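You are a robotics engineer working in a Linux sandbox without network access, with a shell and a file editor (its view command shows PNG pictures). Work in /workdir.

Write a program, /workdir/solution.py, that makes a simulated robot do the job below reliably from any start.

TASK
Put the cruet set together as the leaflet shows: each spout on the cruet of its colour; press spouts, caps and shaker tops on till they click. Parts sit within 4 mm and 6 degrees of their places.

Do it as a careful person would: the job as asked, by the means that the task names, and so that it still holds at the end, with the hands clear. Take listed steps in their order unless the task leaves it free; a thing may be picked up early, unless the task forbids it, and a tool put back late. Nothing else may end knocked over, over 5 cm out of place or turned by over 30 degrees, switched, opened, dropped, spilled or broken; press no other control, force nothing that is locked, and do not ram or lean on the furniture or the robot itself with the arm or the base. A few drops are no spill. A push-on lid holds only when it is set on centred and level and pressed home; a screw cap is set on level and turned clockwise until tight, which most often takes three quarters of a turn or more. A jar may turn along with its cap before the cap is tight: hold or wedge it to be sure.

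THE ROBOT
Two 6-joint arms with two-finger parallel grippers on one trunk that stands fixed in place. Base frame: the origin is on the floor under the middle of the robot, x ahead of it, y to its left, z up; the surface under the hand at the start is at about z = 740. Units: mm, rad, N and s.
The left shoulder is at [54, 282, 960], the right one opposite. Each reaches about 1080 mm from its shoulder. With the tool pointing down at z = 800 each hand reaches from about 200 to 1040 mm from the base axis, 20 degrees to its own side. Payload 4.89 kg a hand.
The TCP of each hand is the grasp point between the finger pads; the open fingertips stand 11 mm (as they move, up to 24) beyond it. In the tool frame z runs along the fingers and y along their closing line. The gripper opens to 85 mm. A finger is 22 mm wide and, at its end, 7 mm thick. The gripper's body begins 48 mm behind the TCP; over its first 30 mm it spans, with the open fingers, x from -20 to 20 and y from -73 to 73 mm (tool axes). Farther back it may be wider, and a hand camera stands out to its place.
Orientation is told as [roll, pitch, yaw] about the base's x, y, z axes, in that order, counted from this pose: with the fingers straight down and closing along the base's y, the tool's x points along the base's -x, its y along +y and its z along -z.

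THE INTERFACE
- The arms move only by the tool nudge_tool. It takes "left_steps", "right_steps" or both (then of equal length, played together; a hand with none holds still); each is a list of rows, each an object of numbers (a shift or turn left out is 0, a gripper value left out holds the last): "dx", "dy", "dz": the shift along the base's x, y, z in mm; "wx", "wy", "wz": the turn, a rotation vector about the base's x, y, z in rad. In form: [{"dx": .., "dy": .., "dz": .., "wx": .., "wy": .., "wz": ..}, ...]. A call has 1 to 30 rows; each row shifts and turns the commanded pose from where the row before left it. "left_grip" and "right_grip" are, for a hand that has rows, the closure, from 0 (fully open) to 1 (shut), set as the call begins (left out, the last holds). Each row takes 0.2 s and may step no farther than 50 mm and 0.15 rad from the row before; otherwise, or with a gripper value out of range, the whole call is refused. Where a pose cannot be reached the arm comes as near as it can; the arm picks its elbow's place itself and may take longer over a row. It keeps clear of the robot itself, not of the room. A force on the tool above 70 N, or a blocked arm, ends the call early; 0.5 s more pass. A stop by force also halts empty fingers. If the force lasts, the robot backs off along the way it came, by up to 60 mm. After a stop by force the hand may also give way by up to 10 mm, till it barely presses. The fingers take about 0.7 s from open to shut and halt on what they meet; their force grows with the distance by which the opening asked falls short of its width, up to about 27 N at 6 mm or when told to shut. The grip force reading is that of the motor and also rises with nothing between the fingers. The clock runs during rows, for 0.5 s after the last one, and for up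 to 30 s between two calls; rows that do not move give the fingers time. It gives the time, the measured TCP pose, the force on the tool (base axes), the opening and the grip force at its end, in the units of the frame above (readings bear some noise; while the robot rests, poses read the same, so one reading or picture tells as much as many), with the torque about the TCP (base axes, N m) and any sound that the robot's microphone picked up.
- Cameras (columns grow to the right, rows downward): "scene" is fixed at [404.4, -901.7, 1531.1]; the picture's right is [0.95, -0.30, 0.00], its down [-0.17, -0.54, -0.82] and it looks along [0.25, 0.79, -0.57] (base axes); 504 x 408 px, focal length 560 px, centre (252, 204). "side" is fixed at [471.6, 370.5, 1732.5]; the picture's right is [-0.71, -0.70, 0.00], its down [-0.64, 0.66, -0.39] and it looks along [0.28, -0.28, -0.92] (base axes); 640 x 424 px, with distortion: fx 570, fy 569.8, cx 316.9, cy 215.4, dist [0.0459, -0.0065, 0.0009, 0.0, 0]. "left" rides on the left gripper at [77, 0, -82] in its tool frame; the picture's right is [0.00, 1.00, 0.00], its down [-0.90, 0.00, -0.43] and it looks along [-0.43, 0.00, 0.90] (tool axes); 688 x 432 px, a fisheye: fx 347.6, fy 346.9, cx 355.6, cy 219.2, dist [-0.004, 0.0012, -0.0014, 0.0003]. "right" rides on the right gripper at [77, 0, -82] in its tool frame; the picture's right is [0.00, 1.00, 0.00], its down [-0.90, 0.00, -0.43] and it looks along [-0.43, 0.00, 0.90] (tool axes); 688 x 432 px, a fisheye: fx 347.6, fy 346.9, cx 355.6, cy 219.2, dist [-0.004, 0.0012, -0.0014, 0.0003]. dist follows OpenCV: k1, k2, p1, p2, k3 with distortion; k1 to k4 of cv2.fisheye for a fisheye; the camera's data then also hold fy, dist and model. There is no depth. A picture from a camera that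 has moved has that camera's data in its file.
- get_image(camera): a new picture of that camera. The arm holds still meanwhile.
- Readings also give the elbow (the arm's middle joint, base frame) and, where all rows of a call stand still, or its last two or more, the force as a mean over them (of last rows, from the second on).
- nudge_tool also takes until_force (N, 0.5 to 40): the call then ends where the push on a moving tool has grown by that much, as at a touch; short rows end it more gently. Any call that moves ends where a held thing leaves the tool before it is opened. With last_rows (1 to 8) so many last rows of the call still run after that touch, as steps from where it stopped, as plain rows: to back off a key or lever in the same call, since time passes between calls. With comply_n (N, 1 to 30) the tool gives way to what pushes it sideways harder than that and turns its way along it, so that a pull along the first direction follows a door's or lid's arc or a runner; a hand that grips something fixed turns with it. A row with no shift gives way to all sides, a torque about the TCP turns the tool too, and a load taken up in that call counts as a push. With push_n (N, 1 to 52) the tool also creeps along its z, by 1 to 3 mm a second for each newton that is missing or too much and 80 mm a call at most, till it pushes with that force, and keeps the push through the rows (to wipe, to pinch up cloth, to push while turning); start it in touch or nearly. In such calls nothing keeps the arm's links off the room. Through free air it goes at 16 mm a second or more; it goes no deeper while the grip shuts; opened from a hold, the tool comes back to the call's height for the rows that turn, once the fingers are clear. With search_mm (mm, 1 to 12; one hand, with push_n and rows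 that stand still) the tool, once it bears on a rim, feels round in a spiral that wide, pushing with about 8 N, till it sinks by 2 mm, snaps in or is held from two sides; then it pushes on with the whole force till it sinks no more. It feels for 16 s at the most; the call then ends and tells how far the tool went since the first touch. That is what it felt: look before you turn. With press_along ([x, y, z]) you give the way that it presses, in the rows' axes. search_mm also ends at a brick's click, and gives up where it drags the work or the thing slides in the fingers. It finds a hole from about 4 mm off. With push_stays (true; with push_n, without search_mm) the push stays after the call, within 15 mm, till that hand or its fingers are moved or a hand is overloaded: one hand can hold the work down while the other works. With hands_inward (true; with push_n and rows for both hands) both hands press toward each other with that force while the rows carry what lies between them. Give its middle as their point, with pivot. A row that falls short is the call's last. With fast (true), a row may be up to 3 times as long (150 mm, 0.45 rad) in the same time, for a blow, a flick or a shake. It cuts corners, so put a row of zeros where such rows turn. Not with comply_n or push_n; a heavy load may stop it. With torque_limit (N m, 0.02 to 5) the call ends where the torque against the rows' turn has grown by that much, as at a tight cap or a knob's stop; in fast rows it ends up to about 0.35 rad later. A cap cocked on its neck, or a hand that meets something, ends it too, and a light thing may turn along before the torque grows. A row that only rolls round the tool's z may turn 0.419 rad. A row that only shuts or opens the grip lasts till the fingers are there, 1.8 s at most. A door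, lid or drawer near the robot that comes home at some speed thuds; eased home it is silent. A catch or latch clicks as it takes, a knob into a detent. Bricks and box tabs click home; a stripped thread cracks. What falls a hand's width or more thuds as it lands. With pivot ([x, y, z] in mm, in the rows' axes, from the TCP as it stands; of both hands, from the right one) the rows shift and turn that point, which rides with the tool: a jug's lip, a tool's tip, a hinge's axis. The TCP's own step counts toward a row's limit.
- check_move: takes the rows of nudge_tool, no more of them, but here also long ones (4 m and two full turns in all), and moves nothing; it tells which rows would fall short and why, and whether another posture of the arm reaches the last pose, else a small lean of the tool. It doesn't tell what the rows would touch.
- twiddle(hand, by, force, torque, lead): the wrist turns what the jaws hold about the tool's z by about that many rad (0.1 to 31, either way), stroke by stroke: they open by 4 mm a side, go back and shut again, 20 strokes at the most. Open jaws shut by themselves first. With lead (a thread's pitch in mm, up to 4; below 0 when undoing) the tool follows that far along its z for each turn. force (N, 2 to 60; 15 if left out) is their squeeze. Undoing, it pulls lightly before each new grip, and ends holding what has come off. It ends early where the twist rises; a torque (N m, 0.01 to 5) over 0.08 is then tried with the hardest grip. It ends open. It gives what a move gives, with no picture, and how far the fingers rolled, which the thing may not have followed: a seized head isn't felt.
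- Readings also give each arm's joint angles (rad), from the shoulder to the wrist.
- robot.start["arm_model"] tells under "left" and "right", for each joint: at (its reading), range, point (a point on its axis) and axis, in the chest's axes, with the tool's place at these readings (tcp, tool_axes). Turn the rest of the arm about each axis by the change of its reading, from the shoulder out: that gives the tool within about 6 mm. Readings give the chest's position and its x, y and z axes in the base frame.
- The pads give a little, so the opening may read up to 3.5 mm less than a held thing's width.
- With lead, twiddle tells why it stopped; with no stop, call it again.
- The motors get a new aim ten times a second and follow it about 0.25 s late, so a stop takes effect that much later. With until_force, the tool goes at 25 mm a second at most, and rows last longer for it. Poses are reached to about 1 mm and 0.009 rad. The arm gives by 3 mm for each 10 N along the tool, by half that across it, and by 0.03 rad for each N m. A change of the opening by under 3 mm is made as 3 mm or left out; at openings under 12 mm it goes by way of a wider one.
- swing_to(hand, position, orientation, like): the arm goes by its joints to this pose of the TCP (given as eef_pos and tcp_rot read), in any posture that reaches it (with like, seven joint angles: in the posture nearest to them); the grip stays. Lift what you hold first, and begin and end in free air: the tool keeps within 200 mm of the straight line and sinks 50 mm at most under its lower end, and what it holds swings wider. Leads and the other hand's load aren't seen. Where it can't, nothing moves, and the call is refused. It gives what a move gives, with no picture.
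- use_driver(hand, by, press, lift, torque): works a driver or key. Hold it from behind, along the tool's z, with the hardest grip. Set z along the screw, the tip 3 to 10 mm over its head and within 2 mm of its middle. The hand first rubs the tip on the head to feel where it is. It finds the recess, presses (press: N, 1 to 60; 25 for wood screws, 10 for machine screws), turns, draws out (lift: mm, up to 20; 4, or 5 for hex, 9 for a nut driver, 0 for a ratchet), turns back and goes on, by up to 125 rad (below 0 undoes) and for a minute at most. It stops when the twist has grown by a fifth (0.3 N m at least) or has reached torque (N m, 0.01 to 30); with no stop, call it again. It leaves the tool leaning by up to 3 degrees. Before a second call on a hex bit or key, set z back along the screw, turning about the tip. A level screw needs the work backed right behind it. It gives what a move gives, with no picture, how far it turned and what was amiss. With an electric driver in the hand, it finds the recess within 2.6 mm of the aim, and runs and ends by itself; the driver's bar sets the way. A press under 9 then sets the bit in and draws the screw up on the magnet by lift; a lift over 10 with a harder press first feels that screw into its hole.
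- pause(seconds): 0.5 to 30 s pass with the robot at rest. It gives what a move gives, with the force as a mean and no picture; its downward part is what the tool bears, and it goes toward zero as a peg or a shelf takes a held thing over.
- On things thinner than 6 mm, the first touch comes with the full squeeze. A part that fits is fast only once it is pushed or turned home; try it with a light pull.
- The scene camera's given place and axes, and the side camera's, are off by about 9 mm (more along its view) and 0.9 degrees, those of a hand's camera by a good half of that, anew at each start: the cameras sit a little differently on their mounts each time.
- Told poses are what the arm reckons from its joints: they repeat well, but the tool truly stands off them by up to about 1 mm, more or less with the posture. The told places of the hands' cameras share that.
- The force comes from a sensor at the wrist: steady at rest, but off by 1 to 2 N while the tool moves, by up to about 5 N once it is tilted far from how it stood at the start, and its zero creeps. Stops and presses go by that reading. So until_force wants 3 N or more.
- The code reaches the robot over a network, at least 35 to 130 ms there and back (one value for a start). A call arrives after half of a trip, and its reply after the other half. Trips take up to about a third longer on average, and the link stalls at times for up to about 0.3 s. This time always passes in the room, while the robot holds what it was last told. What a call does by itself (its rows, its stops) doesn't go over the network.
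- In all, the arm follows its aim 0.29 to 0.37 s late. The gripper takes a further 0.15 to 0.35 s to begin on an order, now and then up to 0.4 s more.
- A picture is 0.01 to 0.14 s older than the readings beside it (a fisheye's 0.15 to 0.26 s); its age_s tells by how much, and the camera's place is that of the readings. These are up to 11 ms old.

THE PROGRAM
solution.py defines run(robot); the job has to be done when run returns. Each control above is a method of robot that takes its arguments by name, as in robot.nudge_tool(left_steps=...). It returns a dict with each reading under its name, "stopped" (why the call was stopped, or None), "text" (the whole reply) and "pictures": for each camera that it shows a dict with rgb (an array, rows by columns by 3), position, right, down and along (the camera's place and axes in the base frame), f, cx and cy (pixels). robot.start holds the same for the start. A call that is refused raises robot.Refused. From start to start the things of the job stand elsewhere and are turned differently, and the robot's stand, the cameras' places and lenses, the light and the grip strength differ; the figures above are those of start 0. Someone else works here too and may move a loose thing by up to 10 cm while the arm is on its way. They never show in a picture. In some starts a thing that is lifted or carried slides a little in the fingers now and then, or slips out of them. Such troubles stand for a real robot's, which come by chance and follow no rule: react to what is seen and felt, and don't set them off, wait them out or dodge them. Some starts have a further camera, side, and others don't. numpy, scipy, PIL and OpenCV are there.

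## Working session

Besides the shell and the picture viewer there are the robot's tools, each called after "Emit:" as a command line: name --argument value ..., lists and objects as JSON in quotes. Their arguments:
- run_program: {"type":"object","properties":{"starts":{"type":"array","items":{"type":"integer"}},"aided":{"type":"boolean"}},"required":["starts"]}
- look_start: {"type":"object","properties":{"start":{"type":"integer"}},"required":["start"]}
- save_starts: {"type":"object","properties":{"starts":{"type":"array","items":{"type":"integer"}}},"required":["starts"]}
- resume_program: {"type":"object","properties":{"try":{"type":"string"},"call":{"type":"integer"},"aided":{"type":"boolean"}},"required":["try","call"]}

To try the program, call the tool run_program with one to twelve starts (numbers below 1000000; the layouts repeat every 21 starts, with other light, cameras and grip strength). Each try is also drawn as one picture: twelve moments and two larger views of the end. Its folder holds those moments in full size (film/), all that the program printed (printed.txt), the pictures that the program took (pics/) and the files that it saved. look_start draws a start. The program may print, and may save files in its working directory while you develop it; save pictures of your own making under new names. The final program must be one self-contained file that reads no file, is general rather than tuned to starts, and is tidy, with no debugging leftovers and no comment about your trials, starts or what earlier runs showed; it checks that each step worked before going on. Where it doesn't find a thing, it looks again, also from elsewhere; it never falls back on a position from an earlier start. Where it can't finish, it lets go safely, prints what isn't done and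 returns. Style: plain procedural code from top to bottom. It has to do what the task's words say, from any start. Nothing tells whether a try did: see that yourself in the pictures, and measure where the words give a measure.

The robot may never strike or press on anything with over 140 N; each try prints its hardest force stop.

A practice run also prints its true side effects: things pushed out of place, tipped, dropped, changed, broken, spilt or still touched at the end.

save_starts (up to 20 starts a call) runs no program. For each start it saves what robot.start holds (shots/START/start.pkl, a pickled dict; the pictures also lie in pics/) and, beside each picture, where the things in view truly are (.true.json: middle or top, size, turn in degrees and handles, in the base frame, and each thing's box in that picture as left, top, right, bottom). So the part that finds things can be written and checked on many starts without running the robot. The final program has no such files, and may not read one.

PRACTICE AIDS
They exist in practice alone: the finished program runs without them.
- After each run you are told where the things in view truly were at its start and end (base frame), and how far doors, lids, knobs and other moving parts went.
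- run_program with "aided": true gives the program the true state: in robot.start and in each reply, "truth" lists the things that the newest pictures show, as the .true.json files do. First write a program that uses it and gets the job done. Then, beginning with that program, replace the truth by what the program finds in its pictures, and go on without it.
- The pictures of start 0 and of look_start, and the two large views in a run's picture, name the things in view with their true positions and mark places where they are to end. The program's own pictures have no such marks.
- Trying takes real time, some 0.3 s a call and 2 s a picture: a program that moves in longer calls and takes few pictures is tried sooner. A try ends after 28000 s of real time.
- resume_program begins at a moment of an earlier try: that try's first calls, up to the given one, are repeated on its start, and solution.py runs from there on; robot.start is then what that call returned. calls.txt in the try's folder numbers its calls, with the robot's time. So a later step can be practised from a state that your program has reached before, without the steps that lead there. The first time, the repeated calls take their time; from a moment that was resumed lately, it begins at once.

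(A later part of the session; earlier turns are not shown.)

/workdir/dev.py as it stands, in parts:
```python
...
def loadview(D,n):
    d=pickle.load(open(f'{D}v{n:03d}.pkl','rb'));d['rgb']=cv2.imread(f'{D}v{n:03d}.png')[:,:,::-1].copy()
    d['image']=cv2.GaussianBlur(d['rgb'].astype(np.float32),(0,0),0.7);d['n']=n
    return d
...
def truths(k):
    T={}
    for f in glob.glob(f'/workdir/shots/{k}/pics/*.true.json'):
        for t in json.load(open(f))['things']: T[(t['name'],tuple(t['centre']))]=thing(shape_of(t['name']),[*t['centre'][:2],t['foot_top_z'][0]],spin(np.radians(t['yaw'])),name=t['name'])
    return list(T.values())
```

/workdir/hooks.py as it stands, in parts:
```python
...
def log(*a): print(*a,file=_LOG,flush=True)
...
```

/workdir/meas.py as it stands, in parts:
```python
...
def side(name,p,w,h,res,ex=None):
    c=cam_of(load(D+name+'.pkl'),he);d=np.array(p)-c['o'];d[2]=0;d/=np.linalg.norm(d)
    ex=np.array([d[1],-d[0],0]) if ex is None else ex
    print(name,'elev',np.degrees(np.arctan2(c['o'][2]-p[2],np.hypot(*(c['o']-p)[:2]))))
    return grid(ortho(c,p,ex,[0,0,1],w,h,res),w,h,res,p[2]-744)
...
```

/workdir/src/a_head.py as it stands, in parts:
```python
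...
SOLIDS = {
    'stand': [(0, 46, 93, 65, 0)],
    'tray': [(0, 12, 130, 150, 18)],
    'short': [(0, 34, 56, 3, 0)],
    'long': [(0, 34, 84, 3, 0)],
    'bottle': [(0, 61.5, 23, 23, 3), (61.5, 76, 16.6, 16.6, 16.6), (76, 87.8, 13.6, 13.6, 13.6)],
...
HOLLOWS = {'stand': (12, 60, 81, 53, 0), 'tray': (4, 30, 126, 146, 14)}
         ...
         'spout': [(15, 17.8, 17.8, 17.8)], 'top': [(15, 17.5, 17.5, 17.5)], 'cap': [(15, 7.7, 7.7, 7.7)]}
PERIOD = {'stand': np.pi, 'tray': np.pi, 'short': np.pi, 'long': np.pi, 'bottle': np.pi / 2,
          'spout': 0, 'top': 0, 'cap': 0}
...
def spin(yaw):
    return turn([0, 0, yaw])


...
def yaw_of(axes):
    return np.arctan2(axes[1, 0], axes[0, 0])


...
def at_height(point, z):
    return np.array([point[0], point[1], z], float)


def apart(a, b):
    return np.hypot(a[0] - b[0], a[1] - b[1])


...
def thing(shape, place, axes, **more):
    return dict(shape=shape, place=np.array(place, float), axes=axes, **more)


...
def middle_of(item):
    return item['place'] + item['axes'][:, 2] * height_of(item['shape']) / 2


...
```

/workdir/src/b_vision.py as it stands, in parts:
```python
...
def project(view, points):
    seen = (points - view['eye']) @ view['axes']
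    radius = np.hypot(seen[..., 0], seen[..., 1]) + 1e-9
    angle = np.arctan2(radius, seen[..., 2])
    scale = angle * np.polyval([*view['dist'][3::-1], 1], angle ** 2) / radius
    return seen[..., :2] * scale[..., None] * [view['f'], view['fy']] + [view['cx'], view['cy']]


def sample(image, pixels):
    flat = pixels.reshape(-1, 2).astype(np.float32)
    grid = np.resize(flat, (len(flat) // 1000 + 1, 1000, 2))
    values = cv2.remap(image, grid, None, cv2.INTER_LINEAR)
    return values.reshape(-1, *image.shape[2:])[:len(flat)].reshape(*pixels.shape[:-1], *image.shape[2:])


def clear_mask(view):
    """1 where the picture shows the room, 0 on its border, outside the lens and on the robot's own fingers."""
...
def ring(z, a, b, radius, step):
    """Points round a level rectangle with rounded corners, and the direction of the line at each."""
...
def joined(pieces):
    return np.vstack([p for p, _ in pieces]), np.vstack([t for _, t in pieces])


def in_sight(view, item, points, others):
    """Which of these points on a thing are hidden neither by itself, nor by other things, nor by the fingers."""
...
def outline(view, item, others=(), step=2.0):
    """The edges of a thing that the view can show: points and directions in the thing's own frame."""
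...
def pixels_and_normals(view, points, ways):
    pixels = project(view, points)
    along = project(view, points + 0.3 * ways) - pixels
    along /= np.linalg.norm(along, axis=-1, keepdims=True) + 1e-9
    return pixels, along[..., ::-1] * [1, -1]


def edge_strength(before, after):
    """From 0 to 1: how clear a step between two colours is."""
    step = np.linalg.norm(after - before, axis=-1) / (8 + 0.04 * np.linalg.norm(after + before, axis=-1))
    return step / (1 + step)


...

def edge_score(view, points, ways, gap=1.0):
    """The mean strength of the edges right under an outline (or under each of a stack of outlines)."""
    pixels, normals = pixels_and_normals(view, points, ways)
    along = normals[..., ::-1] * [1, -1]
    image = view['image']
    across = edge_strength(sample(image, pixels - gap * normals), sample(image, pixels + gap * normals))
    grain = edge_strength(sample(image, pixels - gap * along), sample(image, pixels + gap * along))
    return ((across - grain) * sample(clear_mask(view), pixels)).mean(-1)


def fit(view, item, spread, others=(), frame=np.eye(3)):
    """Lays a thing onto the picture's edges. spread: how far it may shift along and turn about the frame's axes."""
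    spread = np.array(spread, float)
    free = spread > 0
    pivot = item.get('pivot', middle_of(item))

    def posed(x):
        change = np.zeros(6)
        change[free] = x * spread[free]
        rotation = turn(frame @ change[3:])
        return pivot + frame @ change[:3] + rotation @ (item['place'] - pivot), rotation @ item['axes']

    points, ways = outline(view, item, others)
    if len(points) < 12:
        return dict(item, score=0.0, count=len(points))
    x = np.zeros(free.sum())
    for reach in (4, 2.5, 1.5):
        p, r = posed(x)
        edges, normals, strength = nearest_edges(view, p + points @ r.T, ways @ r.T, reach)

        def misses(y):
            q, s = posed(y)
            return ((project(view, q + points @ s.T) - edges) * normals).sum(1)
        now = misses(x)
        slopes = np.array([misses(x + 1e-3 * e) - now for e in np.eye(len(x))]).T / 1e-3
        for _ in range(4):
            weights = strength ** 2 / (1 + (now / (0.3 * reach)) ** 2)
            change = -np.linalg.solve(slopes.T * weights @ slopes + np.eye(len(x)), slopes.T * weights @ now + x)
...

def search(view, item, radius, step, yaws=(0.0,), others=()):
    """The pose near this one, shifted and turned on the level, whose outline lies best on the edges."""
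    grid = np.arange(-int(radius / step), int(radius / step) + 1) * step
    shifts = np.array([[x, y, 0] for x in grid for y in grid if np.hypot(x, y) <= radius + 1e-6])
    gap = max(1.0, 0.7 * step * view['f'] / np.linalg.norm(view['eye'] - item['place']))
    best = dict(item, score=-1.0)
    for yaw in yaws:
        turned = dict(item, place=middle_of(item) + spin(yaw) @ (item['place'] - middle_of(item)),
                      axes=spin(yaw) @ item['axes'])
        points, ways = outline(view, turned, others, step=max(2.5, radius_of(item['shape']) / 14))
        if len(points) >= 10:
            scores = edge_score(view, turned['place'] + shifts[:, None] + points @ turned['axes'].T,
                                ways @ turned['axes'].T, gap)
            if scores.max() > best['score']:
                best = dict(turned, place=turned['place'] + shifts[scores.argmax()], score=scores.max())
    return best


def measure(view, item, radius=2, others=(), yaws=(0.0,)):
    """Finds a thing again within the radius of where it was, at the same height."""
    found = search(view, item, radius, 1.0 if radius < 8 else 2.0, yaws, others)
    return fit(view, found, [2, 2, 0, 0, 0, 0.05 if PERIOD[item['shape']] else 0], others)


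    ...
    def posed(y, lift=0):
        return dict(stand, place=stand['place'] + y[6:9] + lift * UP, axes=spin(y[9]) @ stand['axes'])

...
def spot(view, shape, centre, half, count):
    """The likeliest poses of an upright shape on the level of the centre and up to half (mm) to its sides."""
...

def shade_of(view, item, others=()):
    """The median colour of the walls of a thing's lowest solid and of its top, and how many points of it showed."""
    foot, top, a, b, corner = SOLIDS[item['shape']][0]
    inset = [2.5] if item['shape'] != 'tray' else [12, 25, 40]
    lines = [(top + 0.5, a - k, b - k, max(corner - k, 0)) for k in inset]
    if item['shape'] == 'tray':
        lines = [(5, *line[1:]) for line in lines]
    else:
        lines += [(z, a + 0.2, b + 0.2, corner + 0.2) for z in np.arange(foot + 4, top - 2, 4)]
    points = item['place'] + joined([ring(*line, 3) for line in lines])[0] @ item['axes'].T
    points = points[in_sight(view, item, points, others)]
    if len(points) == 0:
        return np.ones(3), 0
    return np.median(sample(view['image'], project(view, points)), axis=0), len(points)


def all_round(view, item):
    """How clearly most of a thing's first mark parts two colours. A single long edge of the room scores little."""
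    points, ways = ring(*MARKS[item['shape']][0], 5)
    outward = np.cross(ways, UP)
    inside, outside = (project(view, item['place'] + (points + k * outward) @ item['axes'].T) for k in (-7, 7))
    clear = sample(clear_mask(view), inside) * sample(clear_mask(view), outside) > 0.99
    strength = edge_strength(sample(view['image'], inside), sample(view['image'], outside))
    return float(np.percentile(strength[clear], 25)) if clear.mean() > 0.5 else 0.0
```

```bash
cd /workdir; cat > /tmp/t2.py <<'E'
import sys,time; sys.path.insert(0,'/workdir')
from dev import *
ims=[]
for k,ns,shapes in [(k,(8,9),('short','long','top','cap')) for k in (1,5,6,10,11,13)]+[(k,(10,11),('bottle','spout')) for k in (1,5,6,9,12,13,15)]:
    D=f'/workdir/runs/008_start{k}/'; T=truths(k)
    V=[loadview(D,n) for n in ns]
    c=np.mean([t['place'] for t in T if t['shape'] in shapes],0); c[2]=744
    print('==',k)
    for shape in shapes:
        N={'short':2,'long':1,'top':2,'cap':4,'bottle':6,'spout':4}[shape]
        t0=time.time(); C=[]
        for v in V:
            for x in spot(v,shape,c,190,N+4):
                if all(apart(x['place'],y['place'])>5 for y in C): C.append(dict(x,view=v,s0=x['score']))
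        out=[]
        for x in C:
            f=measure(x['view'],x,2,yaws=np.arange(0,np.pi/2,.13) if shape=='bottle' else (0,))
            sc=[fit(v,f,[.7,.7,0,0,0,0.01*bool(PERIOD[shape])]) for v in V]
            e=min([apart(t['place'],f['place']) for t in T if t['shape']==shape]+[999])
            out.append((-np.mean([s['score'] for s in sc]),f"{'*' if e<3 else ''}{x['s0']:.2f}:{sc[0]['score']:.2f}/{sc[1]['score']:.2f}"))
        print(shape,'%.1fs'%(time.time()-t0),' '.join(o[1] for o in sorted(out)[:N+2]))
E
python3 /tmp/t2.py
```

```text
== 1
short 0.7s 0.58:0.41/0.40 0.59:0.39/0.40 0.59:0.36/0.38 0.56:0.35/0.36
long 1.0s *0.61:0.43/0.42 0.50:0.36/0.38 0.52:0.34/0.36
top 0.2s 0.48:0.29/0.45 0.73:0.45/0.29 0.22:0.10/0.14 0.22:0.08/0.13
cap 0.2s 0.81:0.47/0.49 *0.79:0.47/0.47 *0.81:0.47/0.46 *0.76:0.43/0.41 0.39:0.17/0.09 0.37:0.19/0.06
== 5
short 0.7s 0.64:0.47/0.51 0.63:0.49/0.50 0.66:0.41/0.33 0.67:0.40/0.34
long 0.9s *0.67:0.50/0.54 0.68:0.39/0.34 0.66:0.39/0.34
top 0.1s 0.79:0.47/0.49 0.70:0.45/0.42 0.30:0.16/0.16 0.27:0.13/0.13
cap 0.1s 0.76:0.52/0.52 *0.76:0.49/0.46 *0.74:0.46/0.45 *0.74:0.42/0.44 0.40:0.25/0.20 0.42:0.14/0.11
== 6
short 0.7s *0.60:0.49/0.53 *0.62:0.47/0.50 0.63:0.44/0.50 0.61:0.45/0.48
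long 0.9s *0.61:0.49/0.53 0.61:0.41/0.42 0.61:0.41/0.41
top 0.2s 0.80:0.49/0.52 0.67:0.37/0.34 0.29:0.18/0.16 0.28:0.15/0.14
cap 0.1s 0.77:0.47/0.50 *0.78:0.47/0.46 *0.77:0.46/0.43 *0.72:0.40/0.46 0.33:0.11/0.11 0.44:0.11/0.08
== 10
short 0.6s 0.51:0.29/0.29 0.52:0.31/0.27 0.51:0.30/0.27 0.52:0.30/0.26
long 0.9s 0.53:0.32/0.30 0.52:0.32/0.29 0.53:0.31/0.29
top 0.2s 0.76:0.46/0.44 0.72:0.38/0.39 0.25:0.18/0.16 0.29:0.18/0.15
cap 0.2s 0.81:0.49/0.59 *0.80:0.48/0.45 *0.77:0.45/0.47 *0.77:0.41/0.39 0.34:0.13/0.12 0.32:0.10/0.14
== 11
short 0.7s 0.67:0.46/0.41 0.68:0.44/0.40 0.65:0.43/0.38 0.67:0.42/0.37
long 0.9s 0.64:0.43/0.36 0.65:0.43/0.36 0.65:0.45/0.34
top 0.1s 0.86:0.52/0.53 0.84:0.48/0.53 0.31:0.20/0.18 0.26:0.17/0.19
cap 0.2s *0.78:0.54/0.45 0.78:0.45/0.52 *0.79:0.50/0.47 *0.80:0.46/0.45 0.30:0.12/0.15 0.33:0.12/0.07
== 13
short 0.6s 0.65:0.46/0.46 0.64:0.48/0.44 *0.63:0.43/0.44 0.62:0.42/0.40
long 0.9s *0.66:0.50/0.46 0.62:0.35/0.25 0.65:0.34/0.23
top 0.2s 0.65:0.43/0.46 0.58:0.34/0.30 0.21:0.08/0.10 0.28:0.16/0.02
cap 0.2s *0.63:0.45/0.45 *0.62:0.41/0.47 0.68:0.40/0.43 *0.64:0.39/0.43 0.26:0.10/0.12 0.27:0.06/0.15
== 1
bottle 0.9s *0.68:0.46/0.50 *0.67:0.37/0.42 *0.74:0.38/0.37 *0.64:0.35/0.33 *0.51:0.33/0.34 *0.60:0.27/0.29 0.59:0.15/0.02 0.61:0.15/0.01
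spout 0.2s 0.81:0.43/0.43 *0.76:0.41/0.38 *0.79:0.39/0.36 *0.62:0.28/0.30 0.66:0.04/0.38 0.61:0.05/0.23
== 5
bottle 0.9s *0.62:0.40/0.44 *0.70:0.37/0.37 *0.65:0.33/0.41 *0.65:0.35/0.37 *0.64:0.33/0.36 *0.53:0.30/0.32 0.35:0.11/0.13 0.59:0.00/0.16
spout 0.2s *0.68:0.47/0.34 *0.77:0.37/0.35 0.79:0.35/0.36 *0.59:0.29/0.27 0.61:0.07/0.23 0.59:0.10/0.19
== 6
bottle 0.8s *0.53:0.38/0.47 *0.67:0.38/0.37 *0.31:0.37/0.38 *0.66:0.36/0.33 *0.68:0.35/0.32 *0.58:0.31/0.33 0.59:0.01/0.18 0.63:0.17/-0.01
spout 0.3s *0.67:0.51/0.35 0.78:0.38/0.40 *0.79:0.39/0.37 *0.64:0.33/0.30 0.54:0.05/0.31 0.62:0.07/0.24
== 9
bottle 0.8s *0.68:0.47/0.50 *0.69:0.38/0.38 *0.44:0.35/0.40 *0.53:0.31/0.36 *0.64:0.32/0.32 *0.40:0.29/0.29 0.55:0.15/0.03 0.60:0.01/0.14
spout 0.2s 0.82:0.42/0.41 *0.78:0.44/0.38 *0.78:0.41/0.35 *0.61:0.33/0.30 0.69:0.01/0.35 0.62:0.06/0.23
== 12
bottle 0.9s *0.64:0.43/0.49 *0.72:0.39/0.43 *0.56:0.39/0.36 *0.60:0.37/0.36 *0.60:0.33/0.31 *0.65:0.30/0.33 0.62:-0.00/0.24 0.34:0.14/0.05
spout 0.2s 0.80:0.39/0.41 *0.78:0.37/0.39 *0.55:0.42/0.33 *0.65:0.31/0.31 0.64:-0.01/0.33 0.61:0.04/0.23
== 13
bottle 1.0s *0.72:0.39/0.37 *0.46:0.31/0.41 *0.52:0.33/0.37 *0.62:0.32/0.34 *0.67:0.28/0.35 0.53:0.28/0.25 0.61:0.19/0.04 0.47:0.13/0.05
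spout 0.2s *0.76:0.37/0.32 *0.74:0.35/0.34 0.81:0.37/0.32 *0.58:0.21/0.23 0.46:0.16/0.14 0.65:0.23/0.07
== 15
bottle 0.8s *0.64:0.43/0.47 *0.65:0.36/0.39 *0.73:0.36/0.33 *0.57:0.32/0.34 *0.61:0.28/0.33 *0.44:0.30/0.29 0.59:0.16/0.02 0.57:0.13/0.02
spout 0.2s 0.81:0.38/0.37 *0.79:0.40/0.35 *0.73:0.38/0.34 *0.63:0.28/0.30 0.62:0.02/0.26 0.59:-0.02/0.29
```

```bash
cd /workdir; python3 - <<'E'
s=open('src/b_vision.py').read()
s=s[:s.index("\n\ndef all_round")]
i=s.index("def edge_score"); j=s.index("def fit(view")
s=s[:i]+'''def edge_score(view, item, points, ways, shifts=np.zeros(3), gap=1.0):
    """How well a thing's outline, or each shifted copy of it, lies on edges: on the whole and on its weakest side."""
    pixels, normals = pixels_and_normals(view, item['place'] + shifts[..., None, :] + points @ item['axes'].T,
                                         ways @ item['axes'].T)
    along = normals[..., ::-1] * [1, -1]
    image = view['image']
    across = edge_strength(sample(image, pixels - gap * normals), sample(image, pixels + gap * normals))
    grain = edge_strength(sample(image, pixels - gap * along), sample(image, pixels + gap * along))
    scores = (across - grain) * sample(clear_mask(view), pixels)
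    x, y = (points[:, :2] / SOLIDS[item['shape']][0][2:4]).T
    sides = np.argmax([x, -x, 0.99 * y, -0.99 * y], axis=0)
    means = [scores[..., sides == k].mean(-1) for k in range(4) if (sides == k).sum() >= 4]
    return 0.6 * scores.mean(-1) + 0.4 * np.min(means + [scores.mean(-1)], axis=0)


'''+s[j:]
s=s.replace('''    p, r = posed(x)
    return dict(item, place=p, axes=r, count=len(points), score=float(edge_score(view, p + points @ r.T, ways @ r.T)))
''','''    found = dict(item, place=posed(x)[0], axes=posed(x)[1], count=len(points))
    return dict(found, score=float(edge_score(view, found, points, ways)))
''')
i=s.index("def search(view"); j=s.index("def measure(")
s=s[:i]+'''def search(view, item, radius, step, yaws=(0.0,), others=(), stretch=1):
    """The pose near this one, shifted and turned on the level, whose outline lies best on the edges."""
    grid = np.arange(-int(stretch * radius / step), int(stretch * radius / step) + 1) * step
    shifts = np.array([[x, y, 0] for x in grid for y in grid if np.hypot(x / stretch, y) <= radius + 1e-6])
    shifts = shifts @ spin(yaw_of(item['axes'])).T
    gap = max(1.0, 0.7 * step * view['f'] / np.linalg.norm(view['eye'] - item['place']))
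    best = dict(item, score=-1.0)
    for yaw in yaws:
        turned = dict(item, place=middle_of(item) + spin(yaw) @ (item['place'] - middle_of(item)),
                      axes=spin(yaw) @ item['axes'])
        points, ways = outline(view, turned, others, step=5.0 if item['shape'] in HOLLOWS else 2.5)
        if len(points) >= 10:
            scores = edge_score(view, turned, points, ways, shifts, gap)
            if scores.max() > best['score']:
                best = dict(turned, place=turned['place'] + shifts[scores.argmax()], score=scores.max())
    return best


'''+s[j:]
open('src/b_vision.py','w').write(s)
E
cat > /tmp/t.py <<'E'
import sys,time; sys.path.insert(0,'/workdir')
from dev import *
for k in (1,4,5,6,9,10,11,12,13,15):
    D=f'/workdir/runs/008_start{k}/'; T=truths(k); st=[t for t in T if t['shape']=='stand'][0]
    v=loadview(D,7)
    cs=[measure(v,c,8,yaws=(-.02,0,.02)) for c in spot(v,'tray',st['place'],420,8)]
    cs=sorted(cs,key=lambda c:-c['score'])
    print(k,[(c['place'][:2].round().astype(int).tolist(),round(c['score'],2),c['count']) for c in cs[:4]])
for k in (1,4,5,6,10,11,13):
    D=f'/workdir/runs/008_start{k}/'; T=truths(k)
    V=[loadview(D,n) for n in ((8,9) if k!=4 else (10,11))]
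    c=np.mean([t['place'] for t in T if t['shape'] in ('short','cap')],0); c[2]=744
    for shape in ('long','short'):
        t0=time.time(); C=[]
        for v in V:
            for x in spot(v,shape,c,190,8):
                if all(abs((x['place']-y['place'])@y['axes'][:,1])>3 for y in C): C.append(dict(x,view=v,s0=x['score']))
        out=[]
        for x in C:
            f=measure(x['view'],x,2); f=measure(x['view'],search(x['view'],f,1,1,stretch=45),1)
            sc=[fit(v,f,[.7,.7,0,0,0,0.01*bool(PERIOD[shape])]) for v in V]
            e=min([apart(t['place'],f['place']) for t in T if t['shape']==shape]+[999])
            out.append((-np.mean([s['score'] for s in sc]),f"{'*' if e<3 else '(%d)'%e}{sc[0]['score']:.2f}/{sc[1]['score']:.2f}"))
        print(k,shape,'%.1fs'%(time.time()-t0),' '.join(o[1] for o in sorted(out)[:5]))
E
python3 /tmp/t.py
```

```text
1 [([417, 286], 0.31, 457), ([475, 880], 0.29, 555), ([816, 677], 0.21, 441), ([105, 959], 0.16, 717)]
4 [([455, 823], 0.4, 665), ([441, 228], 0.32, 547), ([109, 574], 0.24, 468), ([369, 507], 0.16, 525)]
5 [([1019, 394], 0.36, 610), ([609, 4], 0.29, 518), ([613, 487], 0.22, 482), ([768, 245], 0.21, 532)]
6 [([1028, 249], 0.41, 549), ([628, -146], 0.33, 696), ([636, 342], 0.22, 500), ([835, 44], 0.19, 683)]
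9 [([1021, 248], 0.4, 576), ([562, -167], 0.37, 695), ([493, -107], 0.31, 499), ([585, 291], 0.22, 457)]
10 [([992, 244], 0.34, 584), ([539, -135], 0.31, 608), ([561, 338], 0.22, 457), ([753, -11], 0.16, 544)]
11 [([1032, 379], 0.37, 575), ([601, -50], 0.33, 580), ([591, 467], 0.21, 473), ([1076, -50], 0.19, 480)]
12 [([994, 279], 0.38, 563), ([593, -114], 0.36, 635), ([736, 143], 0.33, 544), ([817, 57], 0.29, 678)]
13 [([513, 822], 0.39, 576), ([471, 232], 0.31, 495), ([509, 560], 0.17, 544), ([574, 513], 0.16, 544)]
15 [([959, 180], 0.32, 583), ([561, -209], 0.3, 695), ([778, -156], 0.19, 639), ([706, 43], 0.14, 544)]
1 long 0.8s *0.42/0.37 (146)0.24/0.06 (251)0.19/0.06 (152)0.00/0.15
1 short 0.6s *0.36/0.29 *0.27/0.35 (61)0.22/0.14 (145)0.12/0.07 (121)0.01/0.16
4 long 0.9s *0.40/0.38 (160)0.15/0.13 (247)0.17/0.08 (167)0.05/0.15 (159)0.18/0.02
4 short 0.6s *0.40/0.38 *0.34/0.39 (12)0.23/0.22 (61)0.20/0.17 (121)0.12/0.11
5 long 0.8s *0.47/0.49 (208)0.23/0.32 (251)0.11/0.08
5 short 0.6s *0.44/0.44 (145)0.38/0.33 (61)0.26/0.22
6 long 0.9s *0.48/0.48 (223)0.23/0.23 (253)0.18/0.17 (179)0.13/0.14
6 short 0.6s *0.48/0.49 *0.43/0.45 (159)0.36/0.38 (152)0.33/0.36 (62)0.27/0.28
10 long 1.0s (216)0.18/0.24 (252)0.17/0.12 (194)0.11/0.14
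10 short 0.6s (148)0.24/0.26 (148)0.17/0.13 (140)0.14/0.08 (126)0.09/0.09
11 long 0.9s (183)0.26/0.14 (161)0.20/0.18 (256)0.21/0.16
11 short 0.5s (148)0.42/0.37 (145)0.23/0.18 (143)0.17/0.01
13 long 0.9s *0.47/0.45 (243)0.19/0.11 (179)0.09/0.16 (160)0.13/0.07 (171)0.03/0.14
13 short 0.5s *0.39/0.42 (60)0.23/0.22 (136)0.15/-0.01 (130)-0.02/0.10
```

```bash
cd /workdir; cat > /tmp/t.py <<'E'
import sys,time; sys.path.insert(0,'/workdir')
from dev import *
R={}
for k in (1,4,5,6,9,11,12,13,15):
    D=f'/workdir/runs/008_start{k}/'; T=truths(k)
    V=[loadview(D,n) for n in ((10,11) if k!=4 else (8,9))]
    T=[t for t in T if t['shape'] in('bottle','spout')]
    c=np.mean([t['place'] for t in T],0)
    for x in spot(V[1],'spout',c,190,5):
        if min(apart(x['place'],t['place']) for t in T)>30 and min(fit(v,x,[1,1,0,0,0,0])['score'] for v in V)>.2: T.append(dict(x,name='red cruet spout'))
    for v in V:
        st=[t for t in truths(k) if t['shape']=='stand'][0]
        tr=shade_of(v,thing('tray',at_height(c,740),T[0]['axes']),T)[0]
        for t in T:
            s,n=shade_of(v,t,[o for o in T if o is not t])
            if n>10: R.setdefault(t['name'],[]).append([np.log(s[0]/s[1]),np.log(s[2]/s[1]),np.log(s.mean()/np.median(v['rgb'].mean(2))),np.log(s.mean()/tr.mean()),s.mean()])
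for n,a in sorted(R.items()):
    a=np.array(a); print(f'{n:22s}',len(a),'min',a.min(0),'med',np.median(a,0),'max',a.max(0))
E
python3 /tmp/t.py
```

```text
blue cruet spout       18 min [-0.53  0.21 -0.09 -0.35 93.56] med [ -0.42   0.27   0.06  -0.27 116.04] max [ -0.27   0.41   0.23  -0.15 151.73]
blue vinegar cruet     18 min [-0.55  0.07 -0.39 -0.91 56.56] med [-0.44  0.27 -0.2  -0.54 89.32] max [ -0.25   0.44  -0.02  -0.39 133.06]
brown cruet spout      18 min [-0.2  -0.19 -0.36 -0.69 71.01] med [ 0.02 -0.09 -0.16 -0.55 93.91] max [  0.2    0.04   0.12  -0.26 138.99]
brown soy cruet        18 min [-0.35 -0.11 -0.73 -1.24 40.71] med [-0.15 -0.04 -0.52 -0.84 68.42] max [ 0.05  0.05 -0.3  -0.63 97.15]
red cruet spout        18 min [ 0.31 -0.09 -0.59 -0.89 72.44] med [ 0.57 -0.03 -0.1  -0.45 95.49] max [  0.74   0.05   0.08  -0.25 139.48]
red ketchup cruet      18 min [ 0.15 -0.06 -0.35 -0.71 75.83] med [ 0.32 -0.02 -0.13 -0.47 94.52] max [  0.45   0.08   0.05  -0.25 131.23]
square pepper shaker   18 min [-0.46 -0.03 -0.42 -0.81 62.68] med [-0.29  0.03 -0.22 -0.52 89.78] max [ -0.12   0.07   0.17  -0.14 133.18]
square salt shaker     18 min [ -0.19  -0.05   0.13  -0.2  129.98] med [ -0.09  -0.01   0.48   0.14 188.31] max [ -0.02   0.05   0.8    0.45 246.19]
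yellow cruet spout     18 min [ -0.21  -0.86   0.05  -0.28 119.62] med [  0.03  -0.64   0.35   0.   150.02] max [  0.14  -0.36   0.52   0.14 222.41]
yellow patis cruet     18 min [-0.09 -0.76 -0.3  -0.8  62.96] med [  0.04  -0.52  -0.13  -0.47 106.91] max [  0.22  -0.29   0.12  -0.12 122.06]
```

```bash
cd /workdir; python3 - <<'E'
s=open('src/b_vision.py').read()
i=s.index("def shade_of")
s=s[:i]+'''def shade_of(view, item, others=()):
    """The median colour of a thing's upper faces, which mirror the room least, or None if too little of them shows."""
    points = item['place'] + joined([ring(*line, 3) for line in FACES[item['shape']]])[0] @ item['axes'].T
    points = points[in_sight(view, item, points, others)]
    return np.median(sample(view['image'], project(view, points)), axis=0) + 1 if len(points) > 8 else None
'''
open('src/b_vision.py','w').write(s)
s=open('src/a_head.py').read()
s=s.replace("PERIOD = {","""FACES = {'tray': [(5, 120, 140, 10), (5, 100, 120, 0)],
         'bottle': [(65, 20, 20, 4), (65, 18.5, 18.5, 8), (76.5, 15.3, 15.3, 15.3), (71, 17, 17, 17), (82, 14, 14, 14)],
         'spout': [(16, r, r, r) for r in (11, 13, 15)], 'top': [(16, r, r, r) for r in (5, 11, 14)],
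         'cap': [(16, r, r, r) for r in (2, 5)]}
PERIOD = {""")
open('src/a_head.py','w').write(s)
E
sed -i 's/s,n=shade_of(v,t,\[o for o in T if o is not t\])/s=shade_of(v,t,[o for o in T if o is not t]); n=0 if s is None else 20/; s/,T)\[0\]$/,T)/' /tmp/t.py; python3 /tmp/t.py
```

```text
blue cruet spout       18 min [ -0.55   0.27   0.13  -0.16 118.74] med [ -0.37   0.41   0.34  -0.   153.9 ] max [ -0.2    0.52   0.58   0.11 197.71]
blue vinegar cruet     18 min [-0.57  0.37 -0.22 -0.62 77.92] med [ -0.4    0.46  -0.05  -0.4  100.28] max [ -0.3    0.57   0.05  -0.33 146.4 ]
brown cruet spout      18 min [ 0.29 -0.32 -0.39 -0.75 68.35] med [ 0.34 -0.22 -0.26 -0.63 83.23] max [  0.46  -0.16  -0.12  -0.46 115.62]
brown soy cruet        18 min [ 0.23 -0.29 -0.89 -1.24 42.02] med [ 0.32 -0.14 -0.62 -0.96 55.63] max [ 0.41 -0.08 -0.51 -0.85 76.5 ]
red cruet spout        18 min [ 0.77 -0.12 -0.38 -0.67 82.26] med [  1.1   -0.05   0.04  -0.32 107.98] max [  1.22   0.05   0.23  -0.17 150.2 ]
red ketchup cruet      18 min [ 0.73 -0.15 -0.36 -0.82 63.89] med [ 0.97 -0.07 -0.21 -0.54 91.13] max [  1.15   0.06  -0.03  -0.39 118.37]
square pepper shaker   18 min [-0.11 -0.08 -0.87 -1.23 42.77] med [-0.03  0.   -0.66 -1.01 58.17] max [ 0.09  0.1  -0.21 -0.56 84.9 ]
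square salt shaker     18 min [ -0.07  -0.05   0.51   0.16 185.25] med [  0.    -0.01   0.66   0.34 210.89] max [  0.01   0.04   0.89   0.41 254.41]
yellow cruet spout     18 min [ -0.    -1.17   0.33  -0.06 136.52] med [  0.12  -0.98   0.49   0.14 181.08] max [  0.17  -0.35   0.67   0.28 229.32]
yellow patis cruet     18 min [  0.13  -1.28   0.06  -0.3  109.77] med [  0.2   -1.03   0.23  -0.14 135.36] max [  0.25  -0.88   0.3   -0.01 182.06]
```

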